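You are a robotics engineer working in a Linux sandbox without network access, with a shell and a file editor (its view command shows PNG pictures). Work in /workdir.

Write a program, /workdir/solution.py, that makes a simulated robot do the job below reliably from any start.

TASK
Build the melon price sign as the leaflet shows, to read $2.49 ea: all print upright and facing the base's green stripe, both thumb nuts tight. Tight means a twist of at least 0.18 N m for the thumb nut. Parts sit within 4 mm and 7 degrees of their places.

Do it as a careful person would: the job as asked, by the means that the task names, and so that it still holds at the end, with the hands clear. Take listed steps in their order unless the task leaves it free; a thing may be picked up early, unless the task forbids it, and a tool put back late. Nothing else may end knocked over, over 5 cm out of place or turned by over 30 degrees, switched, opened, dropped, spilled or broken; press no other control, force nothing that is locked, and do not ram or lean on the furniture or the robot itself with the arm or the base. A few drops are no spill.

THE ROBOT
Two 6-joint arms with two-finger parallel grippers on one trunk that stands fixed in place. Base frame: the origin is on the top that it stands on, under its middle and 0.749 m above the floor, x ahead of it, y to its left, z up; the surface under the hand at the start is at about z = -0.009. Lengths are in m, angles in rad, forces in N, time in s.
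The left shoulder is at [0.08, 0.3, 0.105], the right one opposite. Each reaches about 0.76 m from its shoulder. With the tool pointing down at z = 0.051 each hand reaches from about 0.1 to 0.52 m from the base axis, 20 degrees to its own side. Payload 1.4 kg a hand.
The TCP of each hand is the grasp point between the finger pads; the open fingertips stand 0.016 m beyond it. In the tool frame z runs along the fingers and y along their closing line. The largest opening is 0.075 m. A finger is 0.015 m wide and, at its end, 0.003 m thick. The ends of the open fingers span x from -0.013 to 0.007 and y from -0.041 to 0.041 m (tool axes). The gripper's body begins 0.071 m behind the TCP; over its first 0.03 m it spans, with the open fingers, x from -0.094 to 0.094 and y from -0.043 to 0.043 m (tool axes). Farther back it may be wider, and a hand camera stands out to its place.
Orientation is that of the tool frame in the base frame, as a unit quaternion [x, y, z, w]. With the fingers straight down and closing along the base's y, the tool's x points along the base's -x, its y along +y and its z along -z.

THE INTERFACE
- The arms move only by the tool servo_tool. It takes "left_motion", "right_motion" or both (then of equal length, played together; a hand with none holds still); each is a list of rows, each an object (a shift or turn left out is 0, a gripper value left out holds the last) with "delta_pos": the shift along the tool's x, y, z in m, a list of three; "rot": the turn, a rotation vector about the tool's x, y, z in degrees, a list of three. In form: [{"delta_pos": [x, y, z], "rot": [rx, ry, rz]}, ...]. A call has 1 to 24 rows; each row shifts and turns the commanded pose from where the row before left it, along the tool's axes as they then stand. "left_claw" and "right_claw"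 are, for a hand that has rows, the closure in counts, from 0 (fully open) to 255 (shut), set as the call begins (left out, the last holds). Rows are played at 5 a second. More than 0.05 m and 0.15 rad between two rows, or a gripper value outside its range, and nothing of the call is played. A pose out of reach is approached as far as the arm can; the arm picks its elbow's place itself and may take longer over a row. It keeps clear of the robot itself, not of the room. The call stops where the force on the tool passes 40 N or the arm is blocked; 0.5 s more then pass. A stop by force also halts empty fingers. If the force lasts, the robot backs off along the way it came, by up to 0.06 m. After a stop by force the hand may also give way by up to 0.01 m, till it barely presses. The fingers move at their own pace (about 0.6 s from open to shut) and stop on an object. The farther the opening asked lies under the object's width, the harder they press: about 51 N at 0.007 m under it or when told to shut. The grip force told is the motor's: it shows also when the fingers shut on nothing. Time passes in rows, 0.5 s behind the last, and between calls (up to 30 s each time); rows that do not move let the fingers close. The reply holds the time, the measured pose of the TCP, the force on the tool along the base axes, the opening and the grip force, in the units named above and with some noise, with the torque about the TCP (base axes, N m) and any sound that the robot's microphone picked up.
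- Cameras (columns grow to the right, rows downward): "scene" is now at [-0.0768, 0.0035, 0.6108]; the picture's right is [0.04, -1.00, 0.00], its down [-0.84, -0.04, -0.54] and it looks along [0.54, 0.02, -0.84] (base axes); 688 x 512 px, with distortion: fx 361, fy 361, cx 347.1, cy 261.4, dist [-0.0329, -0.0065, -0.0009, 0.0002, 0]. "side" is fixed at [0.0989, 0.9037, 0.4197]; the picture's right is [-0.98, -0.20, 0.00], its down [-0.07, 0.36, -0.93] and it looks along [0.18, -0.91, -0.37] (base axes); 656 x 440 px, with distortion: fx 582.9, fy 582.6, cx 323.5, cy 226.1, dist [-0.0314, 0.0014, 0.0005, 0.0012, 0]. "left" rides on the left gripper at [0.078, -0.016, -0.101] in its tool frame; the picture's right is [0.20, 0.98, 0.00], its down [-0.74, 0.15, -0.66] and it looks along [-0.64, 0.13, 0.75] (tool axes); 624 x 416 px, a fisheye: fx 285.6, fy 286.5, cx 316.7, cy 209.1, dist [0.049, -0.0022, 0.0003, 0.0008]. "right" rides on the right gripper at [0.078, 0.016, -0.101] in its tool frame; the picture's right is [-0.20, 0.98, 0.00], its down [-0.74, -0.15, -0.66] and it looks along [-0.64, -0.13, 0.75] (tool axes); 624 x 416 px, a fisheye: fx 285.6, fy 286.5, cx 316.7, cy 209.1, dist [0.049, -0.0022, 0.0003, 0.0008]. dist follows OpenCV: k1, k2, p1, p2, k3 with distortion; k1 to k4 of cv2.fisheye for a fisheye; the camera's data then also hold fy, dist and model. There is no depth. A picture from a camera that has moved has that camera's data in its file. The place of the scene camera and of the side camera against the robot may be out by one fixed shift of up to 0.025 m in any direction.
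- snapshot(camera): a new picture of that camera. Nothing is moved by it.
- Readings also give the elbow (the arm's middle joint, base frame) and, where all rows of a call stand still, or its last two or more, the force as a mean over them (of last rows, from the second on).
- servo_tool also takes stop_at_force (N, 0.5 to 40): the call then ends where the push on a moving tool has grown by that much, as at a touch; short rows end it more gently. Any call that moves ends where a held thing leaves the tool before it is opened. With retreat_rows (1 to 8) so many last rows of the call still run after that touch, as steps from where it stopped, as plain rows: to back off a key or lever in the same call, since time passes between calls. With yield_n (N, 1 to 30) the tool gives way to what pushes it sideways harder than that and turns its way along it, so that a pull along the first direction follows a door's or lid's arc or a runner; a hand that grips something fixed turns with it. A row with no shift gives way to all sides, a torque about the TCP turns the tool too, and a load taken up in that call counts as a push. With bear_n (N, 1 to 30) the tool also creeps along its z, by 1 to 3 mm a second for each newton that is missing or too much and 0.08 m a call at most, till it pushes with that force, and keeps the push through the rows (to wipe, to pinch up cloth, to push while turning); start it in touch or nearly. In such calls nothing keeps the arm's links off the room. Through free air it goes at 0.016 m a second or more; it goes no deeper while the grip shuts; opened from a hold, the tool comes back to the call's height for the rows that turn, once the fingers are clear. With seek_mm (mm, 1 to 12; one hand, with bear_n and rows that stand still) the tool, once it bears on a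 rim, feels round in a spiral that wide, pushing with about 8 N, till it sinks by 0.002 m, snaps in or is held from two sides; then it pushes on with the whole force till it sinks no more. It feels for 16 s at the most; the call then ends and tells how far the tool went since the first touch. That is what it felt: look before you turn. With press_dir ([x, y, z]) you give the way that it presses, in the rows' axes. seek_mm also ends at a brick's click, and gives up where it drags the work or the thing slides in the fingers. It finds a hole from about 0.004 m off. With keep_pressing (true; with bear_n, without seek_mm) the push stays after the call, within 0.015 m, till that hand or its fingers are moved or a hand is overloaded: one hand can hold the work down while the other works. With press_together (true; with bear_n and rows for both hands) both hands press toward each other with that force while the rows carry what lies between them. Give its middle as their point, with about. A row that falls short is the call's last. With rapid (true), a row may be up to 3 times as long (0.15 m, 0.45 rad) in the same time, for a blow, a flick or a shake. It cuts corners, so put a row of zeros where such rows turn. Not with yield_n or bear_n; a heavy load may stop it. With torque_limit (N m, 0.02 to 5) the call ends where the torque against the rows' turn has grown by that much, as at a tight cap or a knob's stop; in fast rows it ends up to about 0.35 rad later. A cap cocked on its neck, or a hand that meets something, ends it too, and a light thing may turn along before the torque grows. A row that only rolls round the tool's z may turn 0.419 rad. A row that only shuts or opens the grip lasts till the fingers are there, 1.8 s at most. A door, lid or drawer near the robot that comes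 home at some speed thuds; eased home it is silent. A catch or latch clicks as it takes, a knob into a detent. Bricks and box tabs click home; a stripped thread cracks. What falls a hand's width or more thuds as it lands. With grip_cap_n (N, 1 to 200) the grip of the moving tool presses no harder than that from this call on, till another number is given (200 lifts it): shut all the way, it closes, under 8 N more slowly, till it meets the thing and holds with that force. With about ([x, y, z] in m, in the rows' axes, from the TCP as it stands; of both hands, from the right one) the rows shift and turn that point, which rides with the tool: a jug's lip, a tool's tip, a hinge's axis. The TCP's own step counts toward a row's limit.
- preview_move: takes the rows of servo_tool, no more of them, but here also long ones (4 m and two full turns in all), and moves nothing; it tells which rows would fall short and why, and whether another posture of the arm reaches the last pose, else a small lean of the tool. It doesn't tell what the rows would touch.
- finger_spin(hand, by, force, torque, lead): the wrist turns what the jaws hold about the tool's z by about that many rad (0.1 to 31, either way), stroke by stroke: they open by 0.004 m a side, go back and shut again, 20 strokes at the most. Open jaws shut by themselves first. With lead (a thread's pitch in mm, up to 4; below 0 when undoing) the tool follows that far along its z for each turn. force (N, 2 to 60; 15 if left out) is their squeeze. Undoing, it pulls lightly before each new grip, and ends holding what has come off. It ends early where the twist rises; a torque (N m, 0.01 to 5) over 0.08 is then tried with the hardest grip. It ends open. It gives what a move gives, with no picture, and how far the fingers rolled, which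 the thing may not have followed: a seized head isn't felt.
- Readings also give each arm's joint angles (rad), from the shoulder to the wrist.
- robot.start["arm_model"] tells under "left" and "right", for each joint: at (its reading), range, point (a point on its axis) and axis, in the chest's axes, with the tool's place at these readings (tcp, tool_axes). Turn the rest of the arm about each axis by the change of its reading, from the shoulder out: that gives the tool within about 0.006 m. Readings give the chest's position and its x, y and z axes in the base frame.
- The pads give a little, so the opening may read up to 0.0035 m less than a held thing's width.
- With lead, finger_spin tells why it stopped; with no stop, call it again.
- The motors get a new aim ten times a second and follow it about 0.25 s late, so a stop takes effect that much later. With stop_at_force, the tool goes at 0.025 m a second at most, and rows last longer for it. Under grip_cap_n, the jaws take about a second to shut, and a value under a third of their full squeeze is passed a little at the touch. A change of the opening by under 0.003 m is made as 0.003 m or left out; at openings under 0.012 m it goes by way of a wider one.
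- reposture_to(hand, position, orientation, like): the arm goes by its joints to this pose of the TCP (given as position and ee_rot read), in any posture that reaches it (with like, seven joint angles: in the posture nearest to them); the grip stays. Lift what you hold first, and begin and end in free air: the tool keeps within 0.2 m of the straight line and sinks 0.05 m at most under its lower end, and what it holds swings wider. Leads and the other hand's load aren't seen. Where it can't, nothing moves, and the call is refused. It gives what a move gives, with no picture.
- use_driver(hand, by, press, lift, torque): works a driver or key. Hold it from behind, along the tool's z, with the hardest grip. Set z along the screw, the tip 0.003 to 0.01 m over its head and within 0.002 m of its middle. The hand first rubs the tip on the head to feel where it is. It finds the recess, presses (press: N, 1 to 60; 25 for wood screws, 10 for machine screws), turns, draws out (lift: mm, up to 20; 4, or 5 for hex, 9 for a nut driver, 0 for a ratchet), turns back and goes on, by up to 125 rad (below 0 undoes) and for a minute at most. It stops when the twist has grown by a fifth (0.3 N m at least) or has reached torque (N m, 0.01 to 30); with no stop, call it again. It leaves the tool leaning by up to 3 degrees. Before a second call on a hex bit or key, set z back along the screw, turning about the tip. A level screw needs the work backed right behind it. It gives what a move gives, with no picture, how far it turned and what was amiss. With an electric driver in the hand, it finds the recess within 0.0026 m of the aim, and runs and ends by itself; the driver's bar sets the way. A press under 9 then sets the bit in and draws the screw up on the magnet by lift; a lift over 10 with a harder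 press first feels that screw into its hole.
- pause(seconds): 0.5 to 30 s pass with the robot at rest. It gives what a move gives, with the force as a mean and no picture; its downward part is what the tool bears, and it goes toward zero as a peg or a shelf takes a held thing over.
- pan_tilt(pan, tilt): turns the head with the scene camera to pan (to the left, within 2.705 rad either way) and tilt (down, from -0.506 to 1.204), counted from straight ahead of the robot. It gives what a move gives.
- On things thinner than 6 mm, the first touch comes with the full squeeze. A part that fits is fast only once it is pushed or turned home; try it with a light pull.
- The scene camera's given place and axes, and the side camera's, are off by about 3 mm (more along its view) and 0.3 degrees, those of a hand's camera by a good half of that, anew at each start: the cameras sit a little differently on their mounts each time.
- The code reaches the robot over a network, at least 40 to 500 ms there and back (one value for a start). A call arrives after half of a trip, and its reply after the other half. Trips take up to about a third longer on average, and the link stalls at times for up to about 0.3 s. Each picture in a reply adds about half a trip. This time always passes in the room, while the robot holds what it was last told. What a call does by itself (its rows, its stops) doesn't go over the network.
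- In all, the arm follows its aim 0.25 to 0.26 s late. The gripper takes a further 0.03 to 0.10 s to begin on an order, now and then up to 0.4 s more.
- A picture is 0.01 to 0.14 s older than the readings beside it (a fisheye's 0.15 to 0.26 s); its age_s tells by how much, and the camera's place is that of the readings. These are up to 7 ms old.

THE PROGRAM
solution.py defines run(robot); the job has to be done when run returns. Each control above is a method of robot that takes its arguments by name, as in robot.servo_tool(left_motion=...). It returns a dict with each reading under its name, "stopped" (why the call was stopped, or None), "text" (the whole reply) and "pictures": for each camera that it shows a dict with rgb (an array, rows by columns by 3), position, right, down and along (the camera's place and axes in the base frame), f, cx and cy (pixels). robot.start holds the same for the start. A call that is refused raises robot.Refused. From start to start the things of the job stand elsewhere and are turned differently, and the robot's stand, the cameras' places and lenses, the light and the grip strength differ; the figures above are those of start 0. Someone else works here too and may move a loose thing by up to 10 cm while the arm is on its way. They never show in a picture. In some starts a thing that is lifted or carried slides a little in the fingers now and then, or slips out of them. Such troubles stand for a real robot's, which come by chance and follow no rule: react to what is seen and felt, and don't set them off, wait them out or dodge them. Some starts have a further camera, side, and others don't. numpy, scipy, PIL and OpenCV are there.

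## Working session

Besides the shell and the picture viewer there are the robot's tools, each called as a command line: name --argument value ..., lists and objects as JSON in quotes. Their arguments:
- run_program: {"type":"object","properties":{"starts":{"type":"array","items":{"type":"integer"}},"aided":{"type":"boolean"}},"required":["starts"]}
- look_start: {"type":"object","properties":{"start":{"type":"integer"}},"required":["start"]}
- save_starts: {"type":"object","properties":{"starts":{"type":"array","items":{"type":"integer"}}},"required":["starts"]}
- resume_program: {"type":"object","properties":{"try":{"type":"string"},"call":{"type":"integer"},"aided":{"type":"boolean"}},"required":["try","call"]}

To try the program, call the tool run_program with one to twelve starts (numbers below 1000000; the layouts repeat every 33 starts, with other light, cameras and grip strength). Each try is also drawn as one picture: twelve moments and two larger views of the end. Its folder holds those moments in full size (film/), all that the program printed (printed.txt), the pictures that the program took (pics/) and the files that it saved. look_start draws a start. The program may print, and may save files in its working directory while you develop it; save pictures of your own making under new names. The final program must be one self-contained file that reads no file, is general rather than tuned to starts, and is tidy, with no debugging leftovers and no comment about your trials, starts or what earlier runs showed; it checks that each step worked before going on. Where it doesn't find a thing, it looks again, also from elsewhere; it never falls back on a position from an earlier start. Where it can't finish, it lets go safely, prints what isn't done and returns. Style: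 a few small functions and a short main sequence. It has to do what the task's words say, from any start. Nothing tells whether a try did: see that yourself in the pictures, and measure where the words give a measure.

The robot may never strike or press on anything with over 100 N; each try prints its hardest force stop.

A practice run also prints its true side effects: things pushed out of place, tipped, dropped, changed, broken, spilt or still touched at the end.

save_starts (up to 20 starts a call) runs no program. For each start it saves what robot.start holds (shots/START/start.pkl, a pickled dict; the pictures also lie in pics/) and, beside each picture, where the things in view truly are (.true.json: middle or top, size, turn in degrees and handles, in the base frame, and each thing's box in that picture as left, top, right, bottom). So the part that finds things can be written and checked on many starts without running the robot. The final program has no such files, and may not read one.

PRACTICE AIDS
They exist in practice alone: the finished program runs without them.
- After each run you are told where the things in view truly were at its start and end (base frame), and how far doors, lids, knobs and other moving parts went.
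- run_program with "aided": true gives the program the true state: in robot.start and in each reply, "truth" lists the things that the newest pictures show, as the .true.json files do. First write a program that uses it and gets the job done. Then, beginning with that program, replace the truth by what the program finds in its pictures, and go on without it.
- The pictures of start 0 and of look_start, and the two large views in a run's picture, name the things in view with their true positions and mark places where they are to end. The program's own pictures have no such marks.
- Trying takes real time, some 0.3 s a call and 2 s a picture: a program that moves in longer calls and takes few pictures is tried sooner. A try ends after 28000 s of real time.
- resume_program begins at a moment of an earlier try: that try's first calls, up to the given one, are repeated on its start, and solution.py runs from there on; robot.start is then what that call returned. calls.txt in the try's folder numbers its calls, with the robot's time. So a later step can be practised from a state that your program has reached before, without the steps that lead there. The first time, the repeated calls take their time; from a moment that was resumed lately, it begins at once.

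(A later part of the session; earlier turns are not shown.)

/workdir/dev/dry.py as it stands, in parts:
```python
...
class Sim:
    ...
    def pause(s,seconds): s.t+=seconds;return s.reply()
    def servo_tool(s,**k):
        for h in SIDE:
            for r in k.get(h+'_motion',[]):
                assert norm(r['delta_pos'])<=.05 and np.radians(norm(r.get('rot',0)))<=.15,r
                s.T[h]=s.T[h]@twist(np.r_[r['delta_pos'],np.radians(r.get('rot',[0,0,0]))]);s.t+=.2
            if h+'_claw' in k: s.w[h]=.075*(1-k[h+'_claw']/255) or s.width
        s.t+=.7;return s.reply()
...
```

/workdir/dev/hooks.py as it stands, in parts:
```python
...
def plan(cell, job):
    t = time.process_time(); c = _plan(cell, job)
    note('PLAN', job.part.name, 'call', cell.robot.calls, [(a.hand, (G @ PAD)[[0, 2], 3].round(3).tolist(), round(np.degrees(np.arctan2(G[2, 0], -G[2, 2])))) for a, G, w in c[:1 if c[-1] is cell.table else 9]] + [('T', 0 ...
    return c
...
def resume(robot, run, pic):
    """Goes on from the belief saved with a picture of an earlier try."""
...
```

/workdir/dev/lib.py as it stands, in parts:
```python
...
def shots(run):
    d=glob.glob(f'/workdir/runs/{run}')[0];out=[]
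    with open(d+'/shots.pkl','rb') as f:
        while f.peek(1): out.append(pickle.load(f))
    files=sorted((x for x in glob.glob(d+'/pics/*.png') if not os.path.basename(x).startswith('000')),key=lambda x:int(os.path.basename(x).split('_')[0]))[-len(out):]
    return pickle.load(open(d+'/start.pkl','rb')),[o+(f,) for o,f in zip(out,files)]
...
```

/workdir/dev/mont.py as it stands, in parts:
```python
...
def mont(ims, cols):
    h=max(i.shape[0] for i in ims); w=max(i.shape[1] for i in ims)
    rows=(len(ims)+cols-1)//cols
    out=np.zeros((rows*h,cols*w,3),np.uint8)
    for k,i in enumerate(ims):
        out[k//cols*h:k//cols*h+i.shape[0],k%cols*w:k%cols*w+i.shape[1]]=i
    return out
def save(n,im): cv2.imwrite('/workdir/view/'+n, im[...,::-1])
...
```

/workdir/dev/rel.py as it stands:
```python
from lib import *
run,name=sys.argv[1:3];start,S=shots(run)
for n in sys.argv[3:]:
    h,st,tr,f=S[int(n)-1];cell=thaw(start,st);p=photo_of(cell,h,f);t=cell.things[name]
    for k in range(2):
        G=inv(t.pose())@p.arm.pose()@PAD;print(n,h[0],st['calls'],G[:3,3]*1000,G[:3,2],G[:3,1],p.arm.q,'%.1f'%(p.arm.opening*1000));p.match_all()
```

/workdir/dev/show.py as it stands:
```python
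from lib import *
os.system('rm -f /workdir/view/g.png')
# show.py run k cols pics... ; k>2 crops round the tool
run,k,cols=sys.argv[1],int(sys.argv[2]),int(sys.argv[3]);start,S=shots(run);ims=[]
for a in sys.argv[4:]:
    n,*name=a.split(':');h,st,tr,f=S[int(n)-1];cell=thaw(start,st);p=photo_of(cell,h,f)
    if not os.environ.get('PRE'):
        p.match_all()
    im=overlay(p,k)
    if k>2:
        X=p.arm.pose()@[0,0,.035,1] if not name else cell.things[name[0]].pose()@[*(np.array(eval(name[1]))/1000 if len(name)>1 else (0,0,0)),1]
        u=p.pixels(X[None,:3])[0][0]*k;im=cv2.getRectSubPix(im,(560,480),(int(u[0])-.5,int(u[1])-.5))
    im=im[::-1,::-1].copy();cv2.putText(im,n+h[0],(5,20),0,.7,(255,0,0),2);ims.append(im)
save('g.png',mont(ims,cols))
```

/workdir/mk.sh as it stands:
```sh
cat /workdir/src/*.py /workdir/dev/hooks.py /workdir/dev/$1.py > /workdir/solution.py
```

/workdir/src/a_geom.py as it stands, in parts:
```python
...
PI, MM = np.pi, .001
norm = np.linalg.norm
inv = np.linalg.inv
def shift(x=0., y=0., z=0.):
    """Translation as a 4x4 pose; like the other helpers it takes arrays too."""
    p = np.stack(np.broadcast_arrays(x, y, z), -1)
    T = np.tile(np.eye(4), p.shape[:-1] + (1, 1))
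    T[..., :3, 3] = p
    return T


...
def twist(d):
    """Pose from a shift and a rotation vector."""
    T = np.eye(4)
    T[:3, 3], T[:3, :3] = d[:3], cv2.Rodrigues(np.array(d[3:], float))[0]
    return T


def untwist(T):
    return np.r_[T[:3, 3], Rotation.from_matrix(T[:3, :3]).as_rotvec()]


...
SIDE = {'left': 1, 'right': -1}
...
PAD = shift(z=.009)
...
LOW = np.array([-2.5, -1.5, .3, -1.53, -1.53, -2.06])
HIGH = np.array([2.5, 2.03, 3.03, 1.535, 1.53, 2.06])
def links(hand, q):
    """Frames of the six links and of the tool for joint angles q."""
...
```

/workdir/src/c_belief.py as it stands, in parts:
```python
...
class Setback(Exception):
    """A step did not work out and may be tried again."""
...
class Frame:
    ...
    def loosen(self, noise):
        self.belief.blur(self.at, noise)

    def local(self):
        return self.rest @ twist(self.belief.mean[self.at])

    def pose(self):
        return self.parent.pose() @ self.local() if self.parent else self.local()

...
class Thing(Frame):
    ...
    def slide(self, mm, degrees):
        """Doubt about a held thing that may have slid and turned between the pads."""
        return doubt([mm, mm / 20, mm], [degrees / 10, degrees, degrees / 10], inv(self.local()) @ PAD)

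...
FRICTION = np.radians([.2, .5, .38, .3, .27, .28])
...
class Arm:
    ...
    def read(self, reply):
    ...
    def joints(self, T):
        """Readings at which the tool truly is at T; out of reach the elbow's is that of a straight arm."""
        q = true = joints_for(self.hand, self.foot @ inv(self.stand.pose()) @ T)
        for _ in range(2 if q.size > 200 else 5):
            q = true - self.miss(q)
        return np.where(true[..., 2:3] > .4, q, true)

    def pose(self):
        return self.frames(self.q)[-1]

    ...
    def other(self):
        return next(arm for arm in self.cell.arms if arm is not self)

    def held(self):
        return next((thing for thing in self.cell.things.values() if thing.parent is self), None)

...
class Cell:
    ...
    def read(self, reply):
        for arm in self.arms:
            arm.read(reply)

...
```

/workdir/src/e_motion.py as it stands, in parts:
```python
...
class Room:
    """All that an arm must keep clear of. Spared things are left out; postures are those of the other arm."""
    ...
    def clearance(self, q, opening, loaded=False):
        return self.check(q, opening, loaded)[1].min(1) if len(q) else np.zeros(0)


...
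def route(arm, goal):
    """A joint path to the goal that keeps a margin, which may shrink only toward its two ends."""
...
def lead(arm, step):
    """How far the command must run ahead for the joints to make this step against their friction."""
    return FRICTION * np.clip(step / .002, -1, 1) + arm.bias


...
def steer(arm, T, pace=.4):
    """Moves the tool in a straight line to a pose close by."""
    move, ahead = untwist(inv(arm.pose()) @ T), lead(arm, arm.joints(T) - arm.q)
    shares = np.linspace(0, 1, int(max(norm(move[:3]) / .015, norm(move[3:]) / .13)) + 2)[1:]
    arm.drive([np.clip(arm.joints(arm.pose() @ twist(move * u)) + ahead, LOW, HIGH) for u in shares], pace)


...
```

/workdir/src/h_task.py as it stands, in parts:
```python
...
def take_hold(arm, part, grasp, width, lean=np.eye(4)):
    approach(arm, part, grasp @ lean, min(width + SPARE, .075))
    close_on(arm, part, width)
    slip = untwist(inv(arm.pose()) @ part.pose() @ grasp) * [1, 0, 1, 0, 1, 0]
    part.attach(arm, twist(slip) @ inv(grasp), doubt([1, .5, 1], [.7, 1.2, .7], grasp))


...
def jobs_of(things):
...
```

View /workdir/runs/019_start105/film.png

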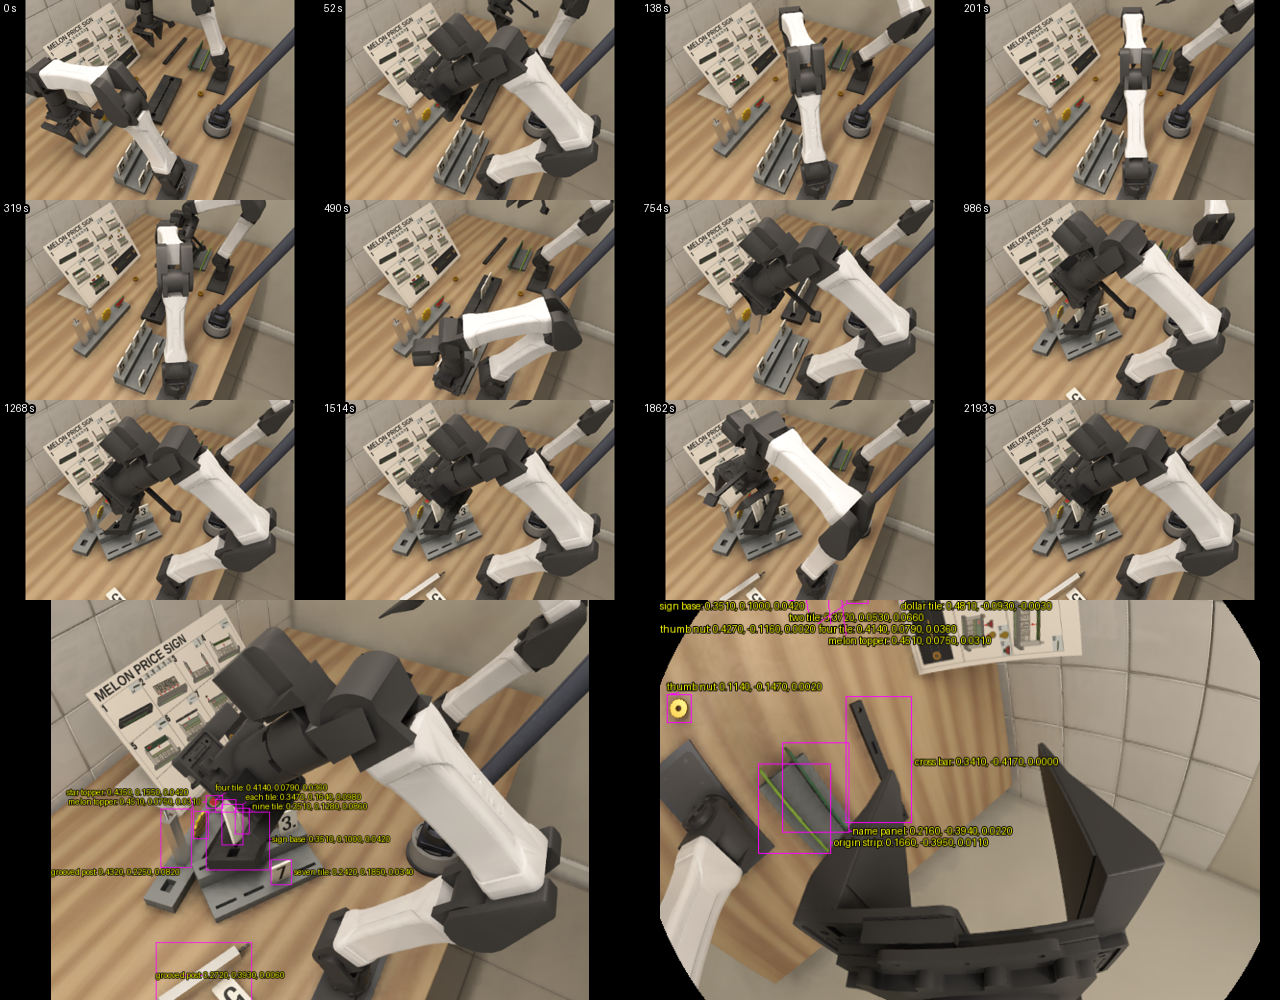

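```bash
cd /workdir; sed -n '/^1094/,/PLAN cross bar/p' runs/019_start104/log.txt | grep -v "patches\|choose\|moved leaf" | awk 'NR<8 || /STEP|SITS|STOP|heard|GRIP/ {print; next} {a[NR]=$0} END {for(i=NR-22;i<=NR;i++) if (a[i]) print a[i]}' | cut -c1-130; echo; sed -n '/PLAN origin strip/,$p' runs/019_start107/log.txt | grep -v "patches\|choose\|moved leaf" | head -40 | cut -c1-140
```

```text
1094 SETBACK the left arm fell short
1097    moved name panel [11.  29.7  9.5 25.9] [  9.5  -0.8 -13.5  28.8  36.7  16.8]
1097   pic 259 r [ 0.2 -0.1 -0.1] base:14/25 mepanel:19/25
1107 PLAN name panel call 871 [('right', [0.031, 0.038], -17)] 0.11
1112   pic 260 r [0.2 0.  0. ] base:12/30 mepanel:12/26
1112    .. [ 2.3  3.3 23.9] [ 2.   1.6 27.4] [-1.5, -1.6, -2.7]
1129    moved name panel [13.8 29.6  9.3 24.8] [ -2.2  -1.1 -19.8   6.2  -7.    6.7]
1131 STEP (1,)
1161 STEP (-1,)
1229 SITS [ -0.4   0.1 -48.8] [  0.5   0.1 -48.7]
1205 push -37.00 [ -0.   -0.3 -36.8]
1206   pic 291 r [ 0.1 -0.   0.1] base:10/23 mepanel:20/28 eholder:12/26
1208    moved name panel [17.6 39.  10.1 33.1] [  9.4  -0.5  -8.4  -0.9 -99.5   2.2]
1208   pic 292 l [ 0.  0. -0.] base:26/49 tile2.:0/4 mepanel:26/33 lholder:0/11 nut1:0/7
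1208    .. [  6.5  -2.1 -59.3] [  6.   -0.6 -36.6] [0.8, 1.9, 0.5]
1210 push -51.99 [ -0.   -1.8 -52.3]
1211   pic 293 r [ 0.1  0.  -0.5] base:9/18 eholder:9/25 mepanel:19/26
1213    moved name panel [14.  38.3  6.8 36.7] [  15.4    1.   -13.6   18.9 -144.7   -0.4]
1213   pic 294 l [ 0.  0. -0.] base:27/47 mepanel:33/36 nut1:0/7
1213    .. [  6.   -0.8 -71.2] [  5.8  -0.3 -50.6] [-0.4, 0.8, 1.6]
1216 push -64.92 [  0.9   0.1 -65.1]
1217    moved name panel [ 7.1 19.1  5.  18.4] [  2.4   0.7 -15.   16.8  -4.5  -3.6]
1217   pic 295 r [0.2 0.2 0. ] base:7/11 eholder:9/24 tile5:2/5 mepanel:16/18
1219   pic 296 l [-0.2  0.   0. ] base:28/47 mepanel:27/29 nut1:0/7
1219    .. [ -6.    1.6 -82. ] [ -5.6   0.4 -82.6] [0.1, 1.5, 1.3]
1221   pic 297 r [-0.1  0.1 -0.1] base:7/12 eholder:9/24 tile5:2/5 mepanel:12/12
1223   pic 298 l [ 0.  0. -0.] base:26/49 mepanel:28/30 nut1:0/7
1223    .. [ -5.2   2.2 -85.3] [ -4.8   0.9 -83.6] [0.7, 1.5, 1.2]
1228   pic 299 r [-0.4  0.4 -0.1] base:11/13
1229   pic 300 l [ 0.1 -0.   0. ] base:27/46
1229    .. [ -0.4   0.1 -48.8] [  0.5   0.1 -48.7] [-1.0, 0.8, -1.9]
1229 PLAN cross bar call 987 [('right', [0.0, 0.013], -20)] 0.74

 852 PLAN origin strip call 682 [('right', [-0.045, 0.018], -25)] 0.25
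 858   pic 194 r [-0.2  0.3  0. ] base:34/46
 861   pic 195 r [0.1 0.3 0.2] base:34/46
 864   pic 196 r [ 0.1  0.2 -0.2] base:35/45
 866   pic 197 r [0.1 0.5 0.1] base:34/45
 870 GRIP 3.50
 871 STOP stopped in row 7 (right hand): the held thing left the tool; the commanded pose is now the measured one
 871 stopped in row 7 (right hand): the held thing left the tool; the commanded pose is now the measured one
 873 SETBACK stopped in row 7 (right hand): the held thing left the tool; the commanded pose is now the measured one
 968   pic 212 r [-0.2  0.3  0.1] 
 968 FACE origin strip -1.00 1.80 0.97
 968 ink 0.21188092
 968 PLAN origin strip call 750 [('right', [-0.045, 0.018], -25)] 0.27
 974   pic 213 r [ 0.6 -0.4 -0.3] base:33/46
 977   pic 214 r [ 0.3 -0.   0.1] base:33/45
 980   pic 215 r [-0.7  0.9  1.2] base:34/45
 985   pic 216 r [-0.   0.2  0.2] base:35/47
 989 GRIP 3.50
 994   pic 217 r [ 0.4 -0.6 -0.3] base:34/47 instrip:8/21
 994 PLAN origin strip call 773 [('right', [-0.045, 0.018], -25)] 0.14
 994 STOP stopped in row 1 (right hand): the held thing left the tool; the commanded pose is now the measured one
 994 stopped in row 1 (right hand): the held thing left the tool; the commanded pose is now the measured one
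 996 SETBACK stopped in row 1 (right hand): the held thing left the tool; the commanded pose is now the measured one
1059    ends origin strip -6.00 94.77 90.69
1094   pic 232 r [ 0.7  0.4 -0.2] base:32/41 instrip:9/26
1094 FACE origin strip -1.00 1.78 0.36
1094 SETBACK the origin strip is not where it was
1186   pic 247 r [0.2 0.2 0.1] instrip:7/28 base:17/20
1186 FACE origin strip -1.00 2.05 0.26
1186 SETBACK the origin strip is not where it was
1278    moved panel holder [33.6 75.3 24.2 74.9] [  0.4   0.3   0.   -0.    0.  -95.4]
1278   pic 262 r [ 0.4 -0.1  0.2] instrip:12/26
1278 FACE origin strip -1.00 2.10 0.47
1278 ink 0.107744396
1278 PLAN origin strip call 920 [('right', [-0.085, 0.012], -35)] 0.24
1284   pic 263 r [ 0.6 -0.9 -0.1] base:36/48 instrip:7/15
1287   pic 264 r [-0.1  0.5  0.3] base:37/47
1291   pic 265 r [0.2 0.2 0.3] base:39/48 instrip:7/17
1295    moved panel holder [19.8 56.1 18.7 48.8] [-0.7 -0.9  0.   0.   0.  -5.3]
1295   pic 266 r [ 0.2  0.1 -0. ] base:37/46 instrip:8/17
```

```bash
cd /workdir/dev; grep -B4 "1077 PLAN name" ../runs/019_start104/log.txt | cut -c1-130; python3 show.py 019_start104 1 3 257 258 259 262 270 292
```

```text
1068    moved leaflet [ 7.  19.5  5.8 19.6] [-2.5 -6.5 -0.   0.  -0.  17. ]
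1068   pic 256 r [ 0.3  0.1 -0.1] base:17/28 eholder:5/11
1071 GRIP 3.60
1077   pic 257 r [-0.  -0.4  0. ] base:18/34 mepanel:17/29
1077 PLAN name panel call 856 [('right', [0.043, 0.025], -20)] 0.12
```

View /workdir/view/g.png

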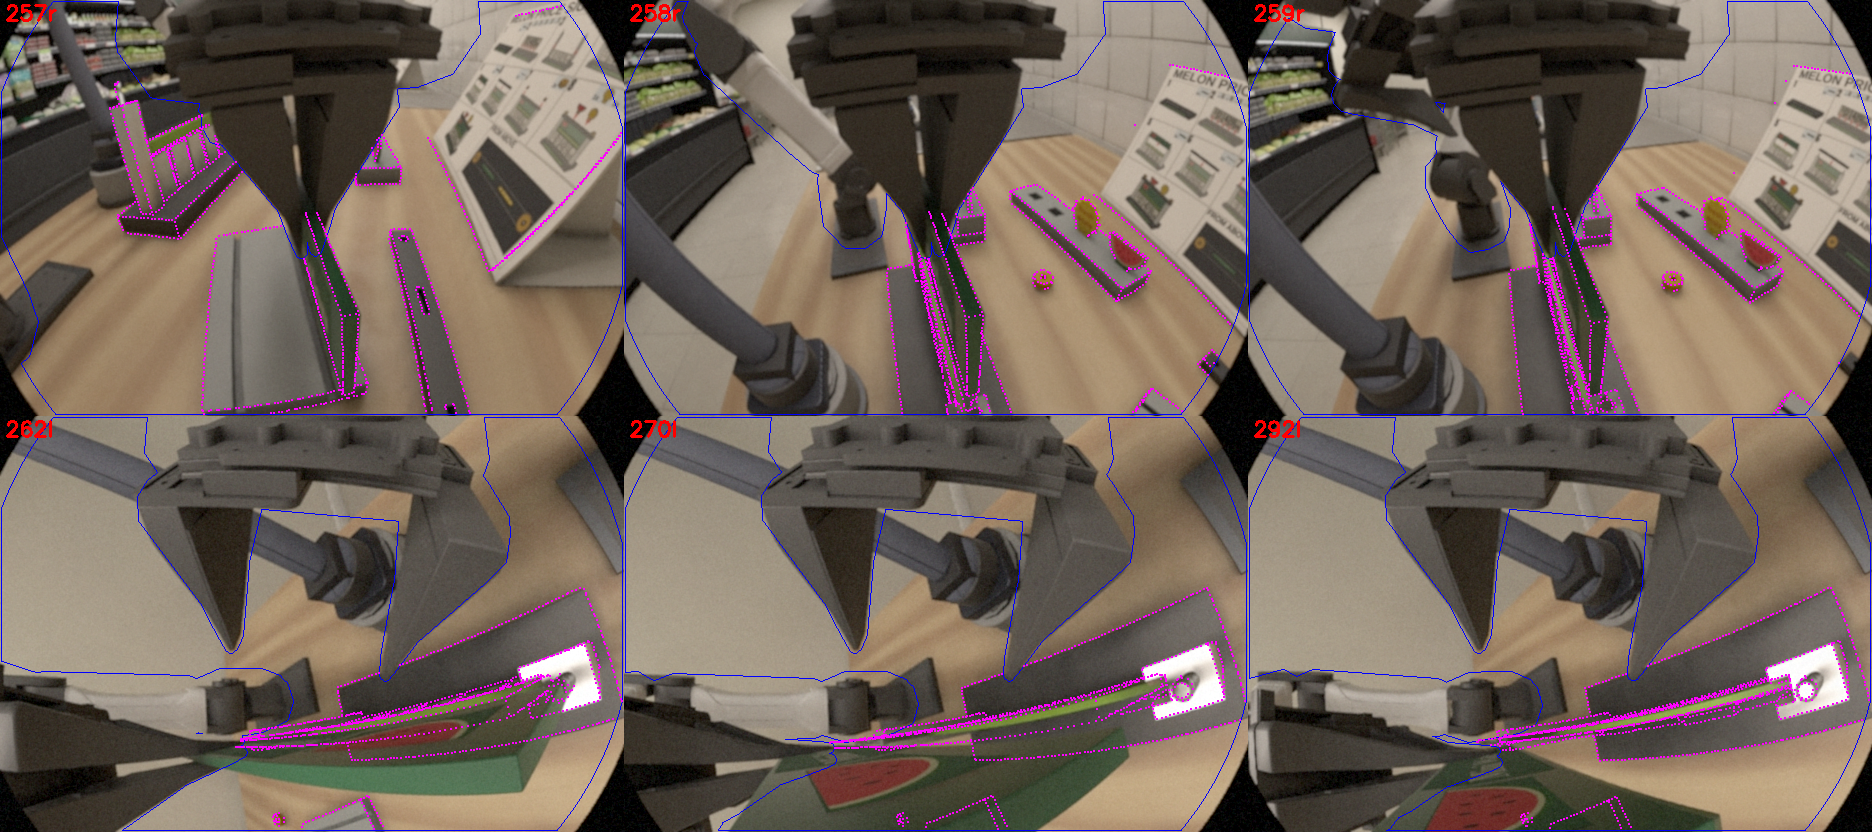

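```bash
cd /workdir/dev; python3 show.py 019_start107 1 3 197 212 216 217 232 262; python3 rel.py 019_start107 "origin strip" 197 216 217; grep -h -A7 "PLAN origin" ../runs/019_start1{02,03,04,06,08,09,14}/log.txt | grep "PLAN orig\|GRIP\|STOP" | cut -c1-120 | sed 's/PLAN origin strip call [0-9]*//'
```

```text
197 r 696 [-40.06  -0.13  26.12] [-0.42 -0.   -0.91] [ 0.01 -1.   -0.  ] [-0.77 -0.    2.18  1.05  0.39  1.8 ] 22.4
197 r 696 [-40.03  -0.3   26.03] [-0.42 -0.   -0.91] [ 0. -1.  0.] [-0.77 -0.    2.18  1.05  0.39  1.8 ] 22.4
216 r 766 [-41.6    1.11  26.08] [-0.42  0.   -0.91] [ 0. -1. -0.] [-0.76 -0.01  2.18  1.04  0.39  1.78] 22.4
216 r 766 [-41.86   1.01  25.95] [-0.42  0.   -0.91] [ 0. -1. -0.] [-0.76 -0.01  2.18  1.04  0.39  1.78] 22.4
217 r 773 [-45.     0.    17.55] [-0.42  0.   -0.91] [-0. -1. -0.] [-0.74 -0.07  2.03  1.25  0.39  1.76] 0.0
217 r 773 [-45.    -0.    17.55] [-0.42  0.   -0.91] [-0. -1.  0.] [-0.74 -0.07  2.03  1.25  0.39  1.76] 0.0
 976  [('right', [0.045, 0.018], -25)] 0.20
1005 GRIP 3.40
1010  [('right', [0.045, 0.017], -25)] 0.12
1026  [('right', [0.085, 0.012], 30)] 0.97
1051 GRIP 3.50
1056  [('right', [0.084, 0.011], 30)] 0.12
 776  [('left', [-0.045, 0.018], -15)] 0.32
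 806 GRIP 0.00
 876  [('right', [0.045, 0.018], -15)] 0.29
 927 GRIP 3.50
 933  [('right', [0.044, 0.016], -14)] 0.16
 983  [('left', [0.045, 0.015], -35)] 3.05
1029  [('left', [0.038, 0.009], -35), ('right', [-0.045, 0.011], -75), ('left', [0.045, 0.015]
1077  [('right', [-0.047, 0.012], -75), ('left', [0.045, 0.015], -25)] 1.95
1110 GRIP 3.50
1116  [('left', [0.045, 0.015], -24)] 0.17
 707  [('right', [-0.045, 0.015], 25)] 0.89
 728 GRIP 3.60
 733  [('right', [-0.045, 0.014], 25)] 0.13
1179  [('right', [0.045, 0.011], -15)] 0.90
1204 GRIP 3.60
1210  [('right', [0.045, 0.011], -16)] 0.15
 898  [('right', [-0.045, 0.018], 30)] 0.82
 923 GRIP 3.60
 928  [('right', [-0.046, 0.021], 31)] 0.19
 928 STOP stopped in row 4 (right hand): the held thing left the tool; the commanded pose is now the measured one
1128  [('right', [-0.045, 0.015], -20)] 0.88
1153 GRIP 3.60
1159  [('right', [-0.045, 0.012], -21)] 0.18
```

View /workdir/view/g.png

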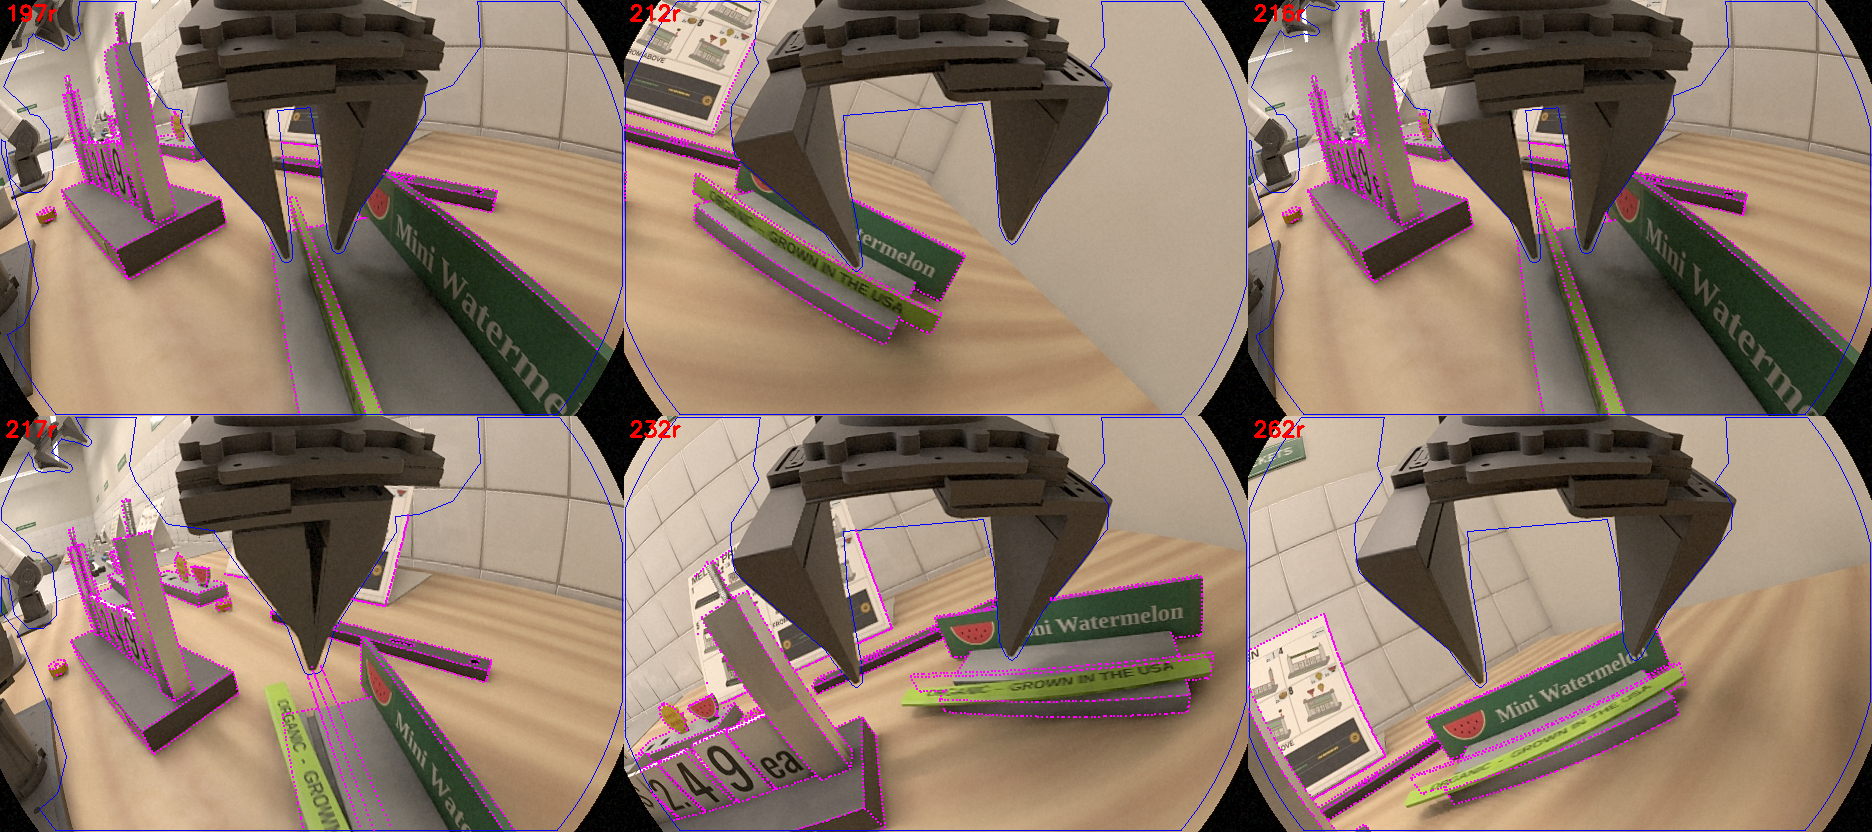

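```bash
cd /workdir/dev; cat > slid.py <<'E'
from lib import *
for d in sorted(glob.glob('/workdir/runs/'+sys.argv[1])):
    run=os.path.basename(d);start,S=shots(run);last={};out=[]
    for n,(h,st,tr,f) in enumerate(S):
        now={}
        for name,s,p,rest,at in st['things']:
            if p in SIDE:
                G=inv(rest@twist(st['mean'][at]))@PAD;v=np.r_[G[[0,2],3]*1000,np.degrees(np.arctan2(G[2,0],-G[2,2]))];k=last.get((name,p),(v,0));now[name,p]=(v,k[1]+1)
                if k[1]<6 and abs(v-k[0]).max()>2.5 and s!='NUT': out.append('%s#%d.%d%s'%(name.replace(' ','')[-6:],n,k[1],np.round(v-k[0]).astype(int)))
        last=now
    print(run[1:3],run[-3:],*out[:9])
E
python3 slid.py "01[89]_*"; grep -B7 -A3 "STOP.*row 19" ../runs/019_start114/log.txt | cut -c1-130; grep -h heard ../runs/019*/log.txt | cut -c1-100 | sed 's/^ *[0-9]* //' | sort | uniq -c
```

```text
18 100 post2#156.3[ 0 -5  1] nstrip#184.4[ 2  3 -1] topper#394.4[-2  2 -5]
18 102 tile4#66.2[0 3 1] tile9#89.4[0 3 0]
18 104 nstrip#192.3[ 0 -1 -3] nstrip#193.4[0 3 4] topper#400.3[2 4 0] topper#495.4[-3 -1  1]
18 106
18 108 tile9#87.2[0 3 1] post2#152.2[1 3 0] nstrip#237.3[-1 -4  2] nstrip#243.4[3 1 3] nstrip#338.3[  1  -3 359] nstrip#344.4[-1 -1  4]
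18 114 post2#163.3[1 4 1]
19 101 post2#151.3[ 0  0 -4] post2#153.5[ 0 -1 -4]
19 102 tile4#69.2[1 3 1] nstrip#206.4[-1  3  1] epanel#248.2[ 1 -8  0] epanel#250.4[-2  8  2] topper#435.3[-4 -2  0] topper#441.3[ 0 -3 -1] topper#442.4[0 3 0] topper#539.3[ 3 -1  1] topper#543.1[   0    0 -359]
19 103 tileea#122.3[1 4 0] tileea#123.4[-4  0  0] tileea#124.5[ 3 -3  0]
19 104 nstrip#212.4[ 1  4 -1] epanel#259.3[-11  15   2] epanel#261.5[ 2 20  0] topper#499.4[-1  4 -2] topper#500.5[ 1 -4  1]
19 105 tileea#126.2[-1  3  0] post1#146.2[ 0 -3  0]
19 106 nstrip#177.1[-7 -1  0] nstrip#179.3[ 4  1 -1] nstrip#181.5[-5  1  0] nstrip#192.4[ 2  5 -2] epanel#250.4[ 1  3 -2]
19 107
19 108
19 109 tile4#84.3[ 0 -3 -1] tileea#139.2[0 3 1] post1#166.3[0 4 0] post1#177.2[2 0 3] nstrip#222.4[0 3 0] topper#450.3[-1 -3 -1] topper#456.3[-3  5  0]
19 114 tileea#119.4[-1 -2 -3] post2#175.2[ 0  5 -4] post2#176.3[ 0 -6  2] nstrip#240.4[-4  1  1]
1452   pic 331 r [-0.4  1.   0.3] base:24/38 rossbar:22/49
1455   pic 332 r [ 0.2 -0.2  0. ] base:24/37 rossbar:23/49
1459   pic 333 r [ 0.   0.5 -0. ] base:23/38
1462   pic 334 r [ 0.1 -0.3 -0.1] base:25/38
1466 GRIP 19.50
1471   pic 335 r [-0.1 -0.1 -0. ] base:24/37 rossbar:31/44
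1471 PLAN cross bar call 1148 [('right', [-0.0, 0.013], 21)] 0.23
1471 STOP stopped in row 19 (right hand): the held thing left the tool; the commanded pose is now the measured one
1471 stopped in row 19 (right hand): the held thing left the tool; the commanded pose is now the measured one
1477 SETBACK stopped in row 19 (right hand): the held thing left the tool; the commanded pose is now the measured one
1548 patches base [43.4 33.9 33.9]
      1 heard: thud
```

```bash
cd /workdir; ./ed <<'E'
@@ c span
    def play(self, rows, **options):
==
    def drive(self
==
    def play(self, rows, **options):
        """Runs rows; tells whether they were all played in full."""
        for i in range(0, len(rows), 24):
            reply = self.cell.robot.servo_tool(**{self.hand + '_motion': rows[i:i + 24]}, **options)
            self.cell.read(reply)
            if reply['stopped'] or 'out of reach' in reply['text']:
                self.aim = links(self.hand, self.q - FRICTION * self.lash * (not reply['stopped']))[-1]
                if reply['stopped'] and 'torque' not in reply['stopped']:
                    raise Setback(reply['stopped'])
                return False
        return True

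@@ c sub
returns False if a torque limit ends them."""
==
tells whether they were played in full."""
@@ c span
        stopped = self.play(rows, **options)
==
    def grip(self
==
        played = self.play(rows, **options)
        lag = untwist(inv(self.aim) @ links(self.hand, self.q)[-1])
        if len(rows) > 1 and path[-1] is not here and (norm(lag[:3]) > .03 or norm(lag[3:]) > .2):
            self.drive([self.q])
            raise Setback(f'the {self.hand} arm is held back')
        return played

@@ c sub
        rows = []
        for goal
==
        rows, here = [], self.q
        for goal
@@ c sub
len(rows) > 1 and path
==
path
@@ e span
    path = route(arm, np.clip(q, LOW, HIGH))
==
def travel(
==
    for load in filter(None, [arm.held(), arm.other().held()]):
        load.loosen(load.slide(2, 1))
    for _ in range(2):
        path = route(arm, np.clip(q, LOW, HIGH))
        if not path:
            return False
        arm.bias *= .3
        if arm.drive(path[:-1] + [np.clip(path[-1] + lead(arm, path[-1] - [arm.q, *path][-2]), LOW, HIGH)]):
            break
    return True


@@ h sub
    part.homes = [(part.parent, part.local(), 2 * part.play())]
==
    part.homes = [(part.parent, part.local(), 2 * part.play())]
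    grasp = deepened(arm, part, grasp @ lean, width) @ inv(lean)
@@ h sub
def pick(arm
==
def deepened(arm, part, grasp, width):
    """A grasp close to the ground, lowered until the fingertips touch down."""
    tools = shift(z=-np.arange(.0005, .006, .0005)) @ part.pose() @ grasp
    touching = Room(arm, [part]).clearance(arm.joints(tools), width) < -.0003
    return inv(part.pose()) @ tools[np.argmax(touching)] if touching.any() else grasp


def pick(arm
E
sed -n '/def play(self, rows/,/^class Cell/p' src/c_belief.py | grep -n "def "; grep -n "^def travel\|^def reach" src/e_motion.py
cat > dev/m4.py <<'E'
def run(robot):
    cell = resume(robot, '019_start107', 193); job = [j for j in jobs_of(cell.things) if j.part.name == 'origin strip'][0]
    (arm, *grip), *rest = plan(cell, job)
    def show(tag):
        r = cell.robot.snapshot(camera='right'); t = [t for t in r['truth'] if t['name'] == 'origin strip']
        print(tag, round(cell.last['time']), (arm.pose() @ PAD)[:3, 3] * 1000, [(x['centre'], x.get('size')) for x in t], arm.opening, cell.last['right_finger_force'], cell.last['right_contact_force'])
    global close_on
    _c = close_on
    def close_on(*a): show('open'); _c(*a); show('closed')
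    pick(arm, job.part, *grip, job.lean); show('up')
    for _ in range(3): cell.read(cell.robot.pause(seconds=10)); show('wait')
    print((inv(job.part.local()) @ PAD)[:3, 3] * 1000)
E
bash mk.sh m4
```

```text
1:    def play(self, rows, **options):
13:    def drive(self, path, pace=1., **options):
32:    def grip(self, opening, wait=2):
107:def reach(arm, q):
121:def travel(arm, q):
```

```bash
cd /workdir; ./ed <<'E'
@@ c span
        if path[-1] is not here and
==
    def grip(self
==
        if norm(lag[:3]) > .03 or norm(lag[3:]) > .2:
            if path[-1] is not here:
                self.drive([self.q])
            self.aim = links(self.hand, self.q)[-1] if path[-1] is here else self.aim
            raise Setback(f'the {self.hand} arm is held back')
        return played

E
sed -n '/def drive(self/,/^class Cell/p' src/c_belief.py | tail -16; bash mk.sh m4
```

```text
                rows.append({'delta_pos': step[:3].tolist(), 'rot': np.degrees(step[3:]).tolist()})
            rows += [STILL] * int(count * pace > 1)
        played = self.play(rows, **options)
        lag = untwist(inv(self.aim) @ links(self.hand, self.q)[-1])
        if norm(lag[:3]) > .03 or norm(lag[3:]) > .2:
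            if path[-1] is not here:
                self.drive([self.q])
            self.aim = links(self.hand, self.q)[-1] if path[-1] is here else self.aim
            raise Setback(f'the {self.hand} arm is held back')
        return played

    def grip(self, opening, wait=2):
        self.play([STILL] * wait, **{self.hand + '_claw': int(np.clip(round(255 * (1 - opening / .075)), 0, 255))})


class Cell:
```

resume_program --try "019_start107" --call 682 --aided true

```text
start 107: the program crashed; ended at 876 s after 23 calls; force stops 0; side effects: none; picture: runs/020_start107/film.png
truly, at the start (base frame, m): sign base middle [0.257, -0.149, 0.006], turned -87.0 degrees; nine tile middle [0.222, 0.219, 0.034], turned -91.0 degrees; dollar tile middle [0.221, 0.165, 0.034], turned -91.0 degrees; two tile middle [0.219, 0.057, 0.034], turned -91.0 degrees; each tile middle [0.291, 0.164, 0.066], turned -91.0 degrees; four tile middle [0.29, 0.11, 0.066], turned -91.0 degrees; grooved post middle [0.384, 0.15, 0.082], turned -89.0 degrees; grooved post middle [0.385, 0.09, 0.082], turned -89.0 degrees; origin strip middle [0.23, -0.484, 0.011], turned -127.0 degrees; name panel middle [0.27, -0.514, 0.022], turned -127.0 degrees; cross bar middle [0.406, -0.38, 0.0], turned -87.0 degrees; melon topper middle [0.388, -0.062, 0.031], turned -89.0 degrees; star topper middle [0.386, 0.02, 0.043], turned -89.0 degrees; thumb nut middle [0.375, -0.147, 0.002], turned 75.0 degrees; thumb nut middle [0.118, -0.124, 0.002], turned -83.0 degrees; five tile middle [0.292, 0.218, 0.066], turned -91.0 degrees
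truly, at the end (base frame, m): sign base middle [0.207, -0.211, 0.006], turned -83.0 degrees; nine tile middle [0.213, -0.252, 0.04], turned -83.0 degrees; dollar tile middle [0.197, -0.13, 0.04], turned -83.0 degrees; two tile middle [0.202, -0.17, 0.04], turned -83.0 degrees; each tile middle [0.216, -0.293, 0.04], turned -83.0 degrees; four tile middle [0.207, -0.211, 0.04], turned -83.0 degrees; grooved post middle [0.193, -0.096, 0.082], turned -83.0 degrees; grooved post middle [0.22, -0.326, 0.082], turned 97.0 degrees; origin strip middle [0.226, -0.475, 0.01], turned -130.0 degrees; name panel middle [0.269, -0.512, 0.021], turned -127.0 degrees; cross bar middle [0.406, -0.38, 0.0], turned -87.0 degrees; melon topper middle [0.387, -0.063, 0.031], turned -89.0 degrees; star topper middle [0.386, 0.019, 0.043], turned -89.0 degrees; thumb nut middle [0.375, -0.147, 0.002], turned 75.0 degrees; thumb nut middle [0.118, -0.124, 0.002], turned -83.0 degrees; panel holder middle [0.252, -0.499, 0.001], turned -127.0 degrees
open 871 [ 252.4 -450.2   16. ] [([0.23, -0.484, 0.011], [0.22, 0.004, 0.018])] 0.0222 0.0 [-0.2, -1.0, 4.5]
closed 873 [ 254.5 -451.3   16.1] [([0.231, -0.484, 0.011], [0.22, 0.004, 0.018])] 0.0035 50.6 [-0.9, -1.0, 3.2]
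Traceback (most recent call last):
  File "solution.py", line 2000, in run
    pick(arm, job.part, *grip, job.lean); show('up')
    ~~~~^^^^^^^^^^^^^^^^^^^^^^^^^^^^^^^^
  File "solution.py", line 1503, in pick
    steer(arm, T, pace=.15)
    ~~~~~^^^^^^^^^^^^^^^^^^
  File "solution.py", line 969, in steer
    arm.drive([np.clip(arm.joints(arm.pose() @ twist(move * u)) + ahead, LOW, HIGH) for u in shares], pace)
    ~~~~~~~~~^^^^^^^^^^^^^^^^^^^^^^^^^^^^^^^^^^^^^^^^^^^^^^^^^^^^^^^^^^^^^^^^^^^^^^^^^^^^^^^^^^^^^^^^^^^^^^
  File "solution.py", line 476, in drive
    played = self.play(rows, **options)
  File "solution.py", line 460, in play
    raise Setback(reply['stopped'])
<run_path>.Setback: stopped in row 7 (right hand): the held thing left the tool; the commanded pose is now the measured one
```

```bash
cd /workdir; ls runs/020_start107/film | tr '\n' ' '; cd dev; python3 - <<'E'
from lib import *
fs=sorted(glob.glob('/workdir/runs/020_start107/film/*.png'));ims=[cv2.imread(f)[...,::-1] for f in fs];print([i.shape for i in ims][:2])
ps=sorted(glob.glob('/workdir/runs/020_start107/pics/*.png'))[-2:]
out=[cv2.resize(cv2.imread(f)[::-1,::-1,::-1][130:370,170:450],None,fx=2,fy=2) for f in ps]
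save('g.png',mont(out,2))
E
```

```text
00_0s.png 01_23s.png 02_64s.png 03_114s.png 04_143s.png 05_214s.png 06_301s.png 07_372s.png 08_459s.png 09_568s.png 10_779s.png 11_876s.png [(400, 640, 3), (400, 640, 3)]
```

View /workdir/runs/020_start107/film.png

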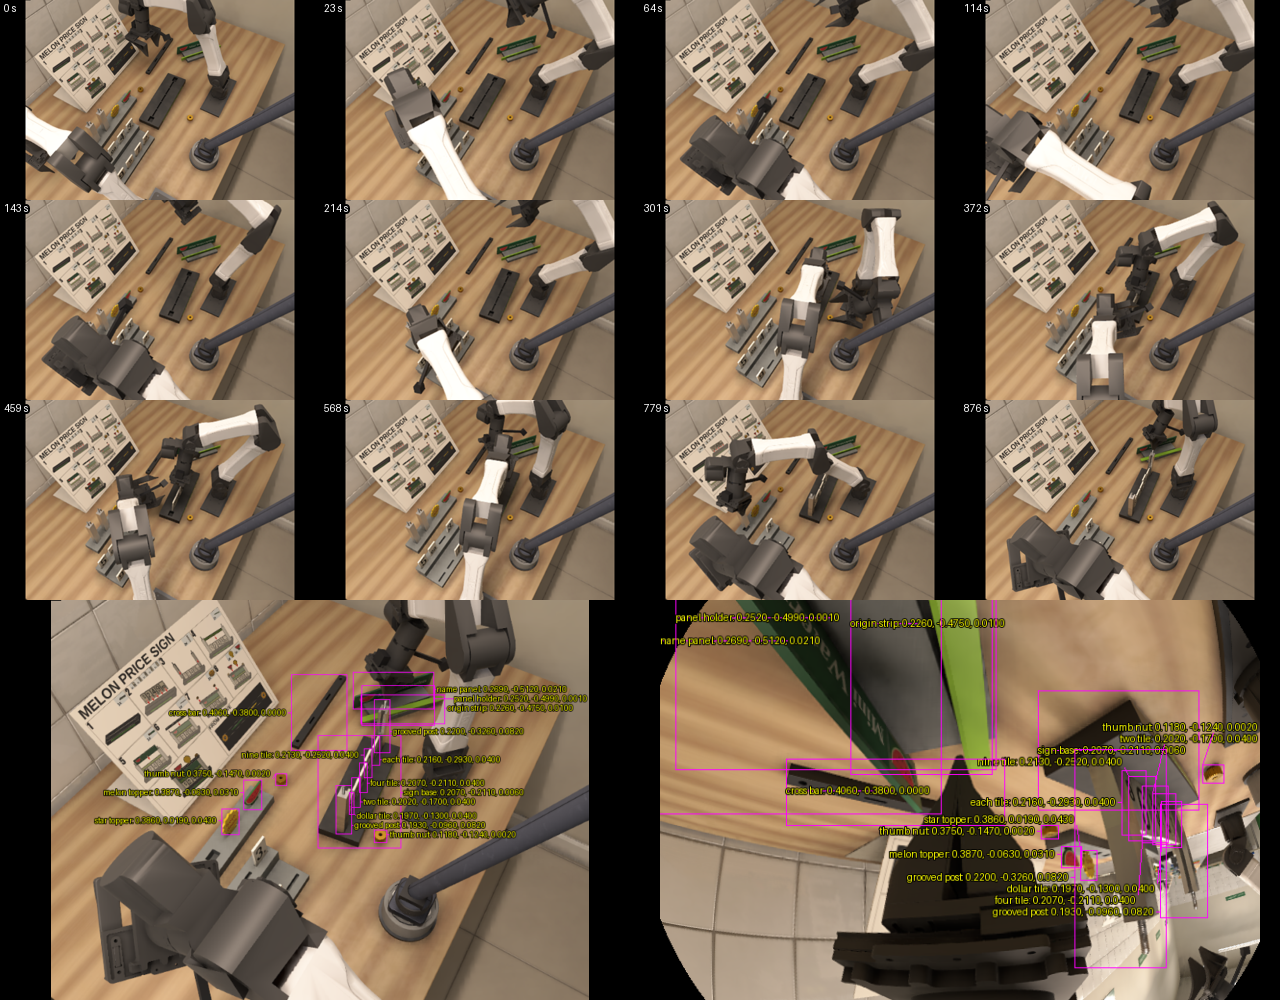

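```bash
cd /workdir; cat > dev/m4.py <<'E'
def run(robot):
    cell = resume(robot, '019_start107', 193); job = [j for j in jobs_of(cell.things) if j.part.name == 'origin strip'][0]
    (arm, grasp, width), *rest = plan(cell, job)
    def show(tag):
        r = cell.robot.snapshot(camera='right'); t = [t for t in r['truth'] if t['name'] in ('origin strip', 'name panel')]
        print(tag, (arm.pose() @ PAD)[:3, 3] * 1000, [(np.array(x['centre']) * 1000) for x in t], arm.opening, cell.last['right_finger_force'], cell.last['right_contact_force'])
    take_hold(arm, job.part, deepened(arm, job.part, grasp, width), width); T = arm.pose()
    try:
        for z in (3, 6, 10, 15, 20, 26, 33, 40, 50, 60):
            steer(arm, shift(z=z * MM) @ T, pace=.15); show(z)
    except Setback as e: print(e); show('x')
E
bash mk.sh m4
```

```text
(no output)
```

resume_program --try "019_start107" --call 682 --aided true

```text
start 107: the program ran to its end; ended at 884 s after 40 calls; force stops 0; side effects: sign strip is still touched; picture: runs/021_start107/film.png
truly, at the start (base frame, m): sign base middle [0.257, -0.149, 0.006], turned -87.0 degrees; nine tile middle [0.222, 0.219, 0.034], turned -91.0 degrees; dollar tile middle [0.221, 0.165, 0.034], turned -91.0 degrees; two tile middle [0.219, 0.057, 0.034], turned -91.0 degrees; each tile middle [0.291, 0.164, 0.066], turned -91.0 degrees; four tile middle [0.29, 0.11, 0.066], turned -91.0 degrees; grooved post middle [0.384, 0.15, 0.082], turned -89.0 degrees; grooved post middle [0.385, 0.09, 0.082], turned -89.0 degrees; origin strip middle [0.23, -0.484, 0.011], turned -127.0 degrees; name panel middle [0.27, -0.514, 0.022], turned -127.0 degrees; cross bar middle [0.406, -0.38, 0.0],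 turned -87.0 degrees; melon topper middle [0.388, -0.062, 0.031], turned -89.0 degrees; star topper middle [0.386, 0.02, 0.043], turned -89.0 degrees; thumb nut middle [0.375, -0.147, 0.002], turned 75.0 degrees; thumb nut middle [0.118, -0.124, 0.002], turned -83.0 degrees; five tile middle [0.292, 0.218, 0.066], turned -91.0 degrees
truly, at the end (base frame, m): sign base middle [0.207, -0.211, 0.006], turned -83.0 degrees; nine tile middle [0.213, -0.252, 0.04], turned -83.0 degrees; dollar tile middle [0.197, -0.13, 0.04], turned -83.0 degrees; two tile middle [0.202, -0.17, 0.04], turned -83.0 degrees; each tile middle [0.216, -0.293, 0.04], turned -83.0 degrees; four tile middle [0.207, -0.211, 0.04], turned -83.0 degrees; grooved post middle [0.193, -0.096, 0.082], turned -83.0 degrees; grooved post middle [0.22, -0.326, 0.082], turned 97.0 degrees; origin strip middle [0.232, -0.484, 0.067], turned -127.0 degrees; name panel middle [0.27, -0.513, 0.022], turned -127.0 degrees; cross bar middle [0.406, -0.38, 0.0], turned -87.0 degrees; melon topper middle [0.387, -0.063, 0.031], turned -89.0 degrees; star topper middle [0.386, 0.019, 0.043], turned -89.0 degrees; thumb nut middle [0.375, -0.147, 0.002], turned 75.0 degrees; thumb nut middle [0.118, -0.124, 0.002], turned -83.0 degrees; panel holder middle [0.251, -0.499, 0.001], turned -127.0 degrees
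3 [ 253.6 -449.4   17.5] [array([ 231., -483.,   12.]), array([ 270., -513.,   22.])] 0.0035 49.9 [0.6, -0.3, -0.9]
6 [ 254.  -449.8   19.1] [array([ 231., -484.,   13.]), array([ 270., -513.,   22.])] 0.0035 50.2 [-0.6, 0.9, -0.6]
10 [ 254.4 -450.    21.9] [array([ 231., -484.,   16.]), array([ 270., -513.,   22.])] 0.0035 50.0 [-0.5, -0.2, -1.5]
15 [ 253.7 -449.5   26.9] [array([ 231., -484.,   21.]), array([ 270., -513.,   22.])] 0.0035 50.1 [-0.8, -0.6, -2.3]
20 [ 253.8 -449.6   31.9] [array([ 231., -484.,   26.]), array([ 270., -513.,   22.])] 0.0035 50.3 [-0.6, -0.2, -1.3]
26 [ 253.7 -449.5   38.4] [array([ 231., -484.,   32.]), array([ 270., -513.,   22.])] 0.0035 49.9 [-0.7, -1.1, -2.0]
33 [ 253.7 -449.6   44.9] [array([ 231., -484.,   39.]), array([ 270., -513.,   22.])] 0.0035 49.9 [0.4, 0.4, -1.3]
40 [ 254.2 -449.7   51.6] [array([ 232., -484.,   46.]), array([ 270., -513.,   22.])] 0.0035 49.9 [-0.5, -0.9, -1.9]
50 [ 254.  -449.8   62.6] [array([ 232., -484.,   57.]), array([ 270., -513.,   22.])] 0.0035 50.4 [1.0, -0.2, -2.8]
60 [ 254.6 -450.1   72.6] [array([ 232., -484.,   67.]), array([ 270., -513.,   22.])] 0.0035 50.2 [0.2, -1.0, -2.7]
```

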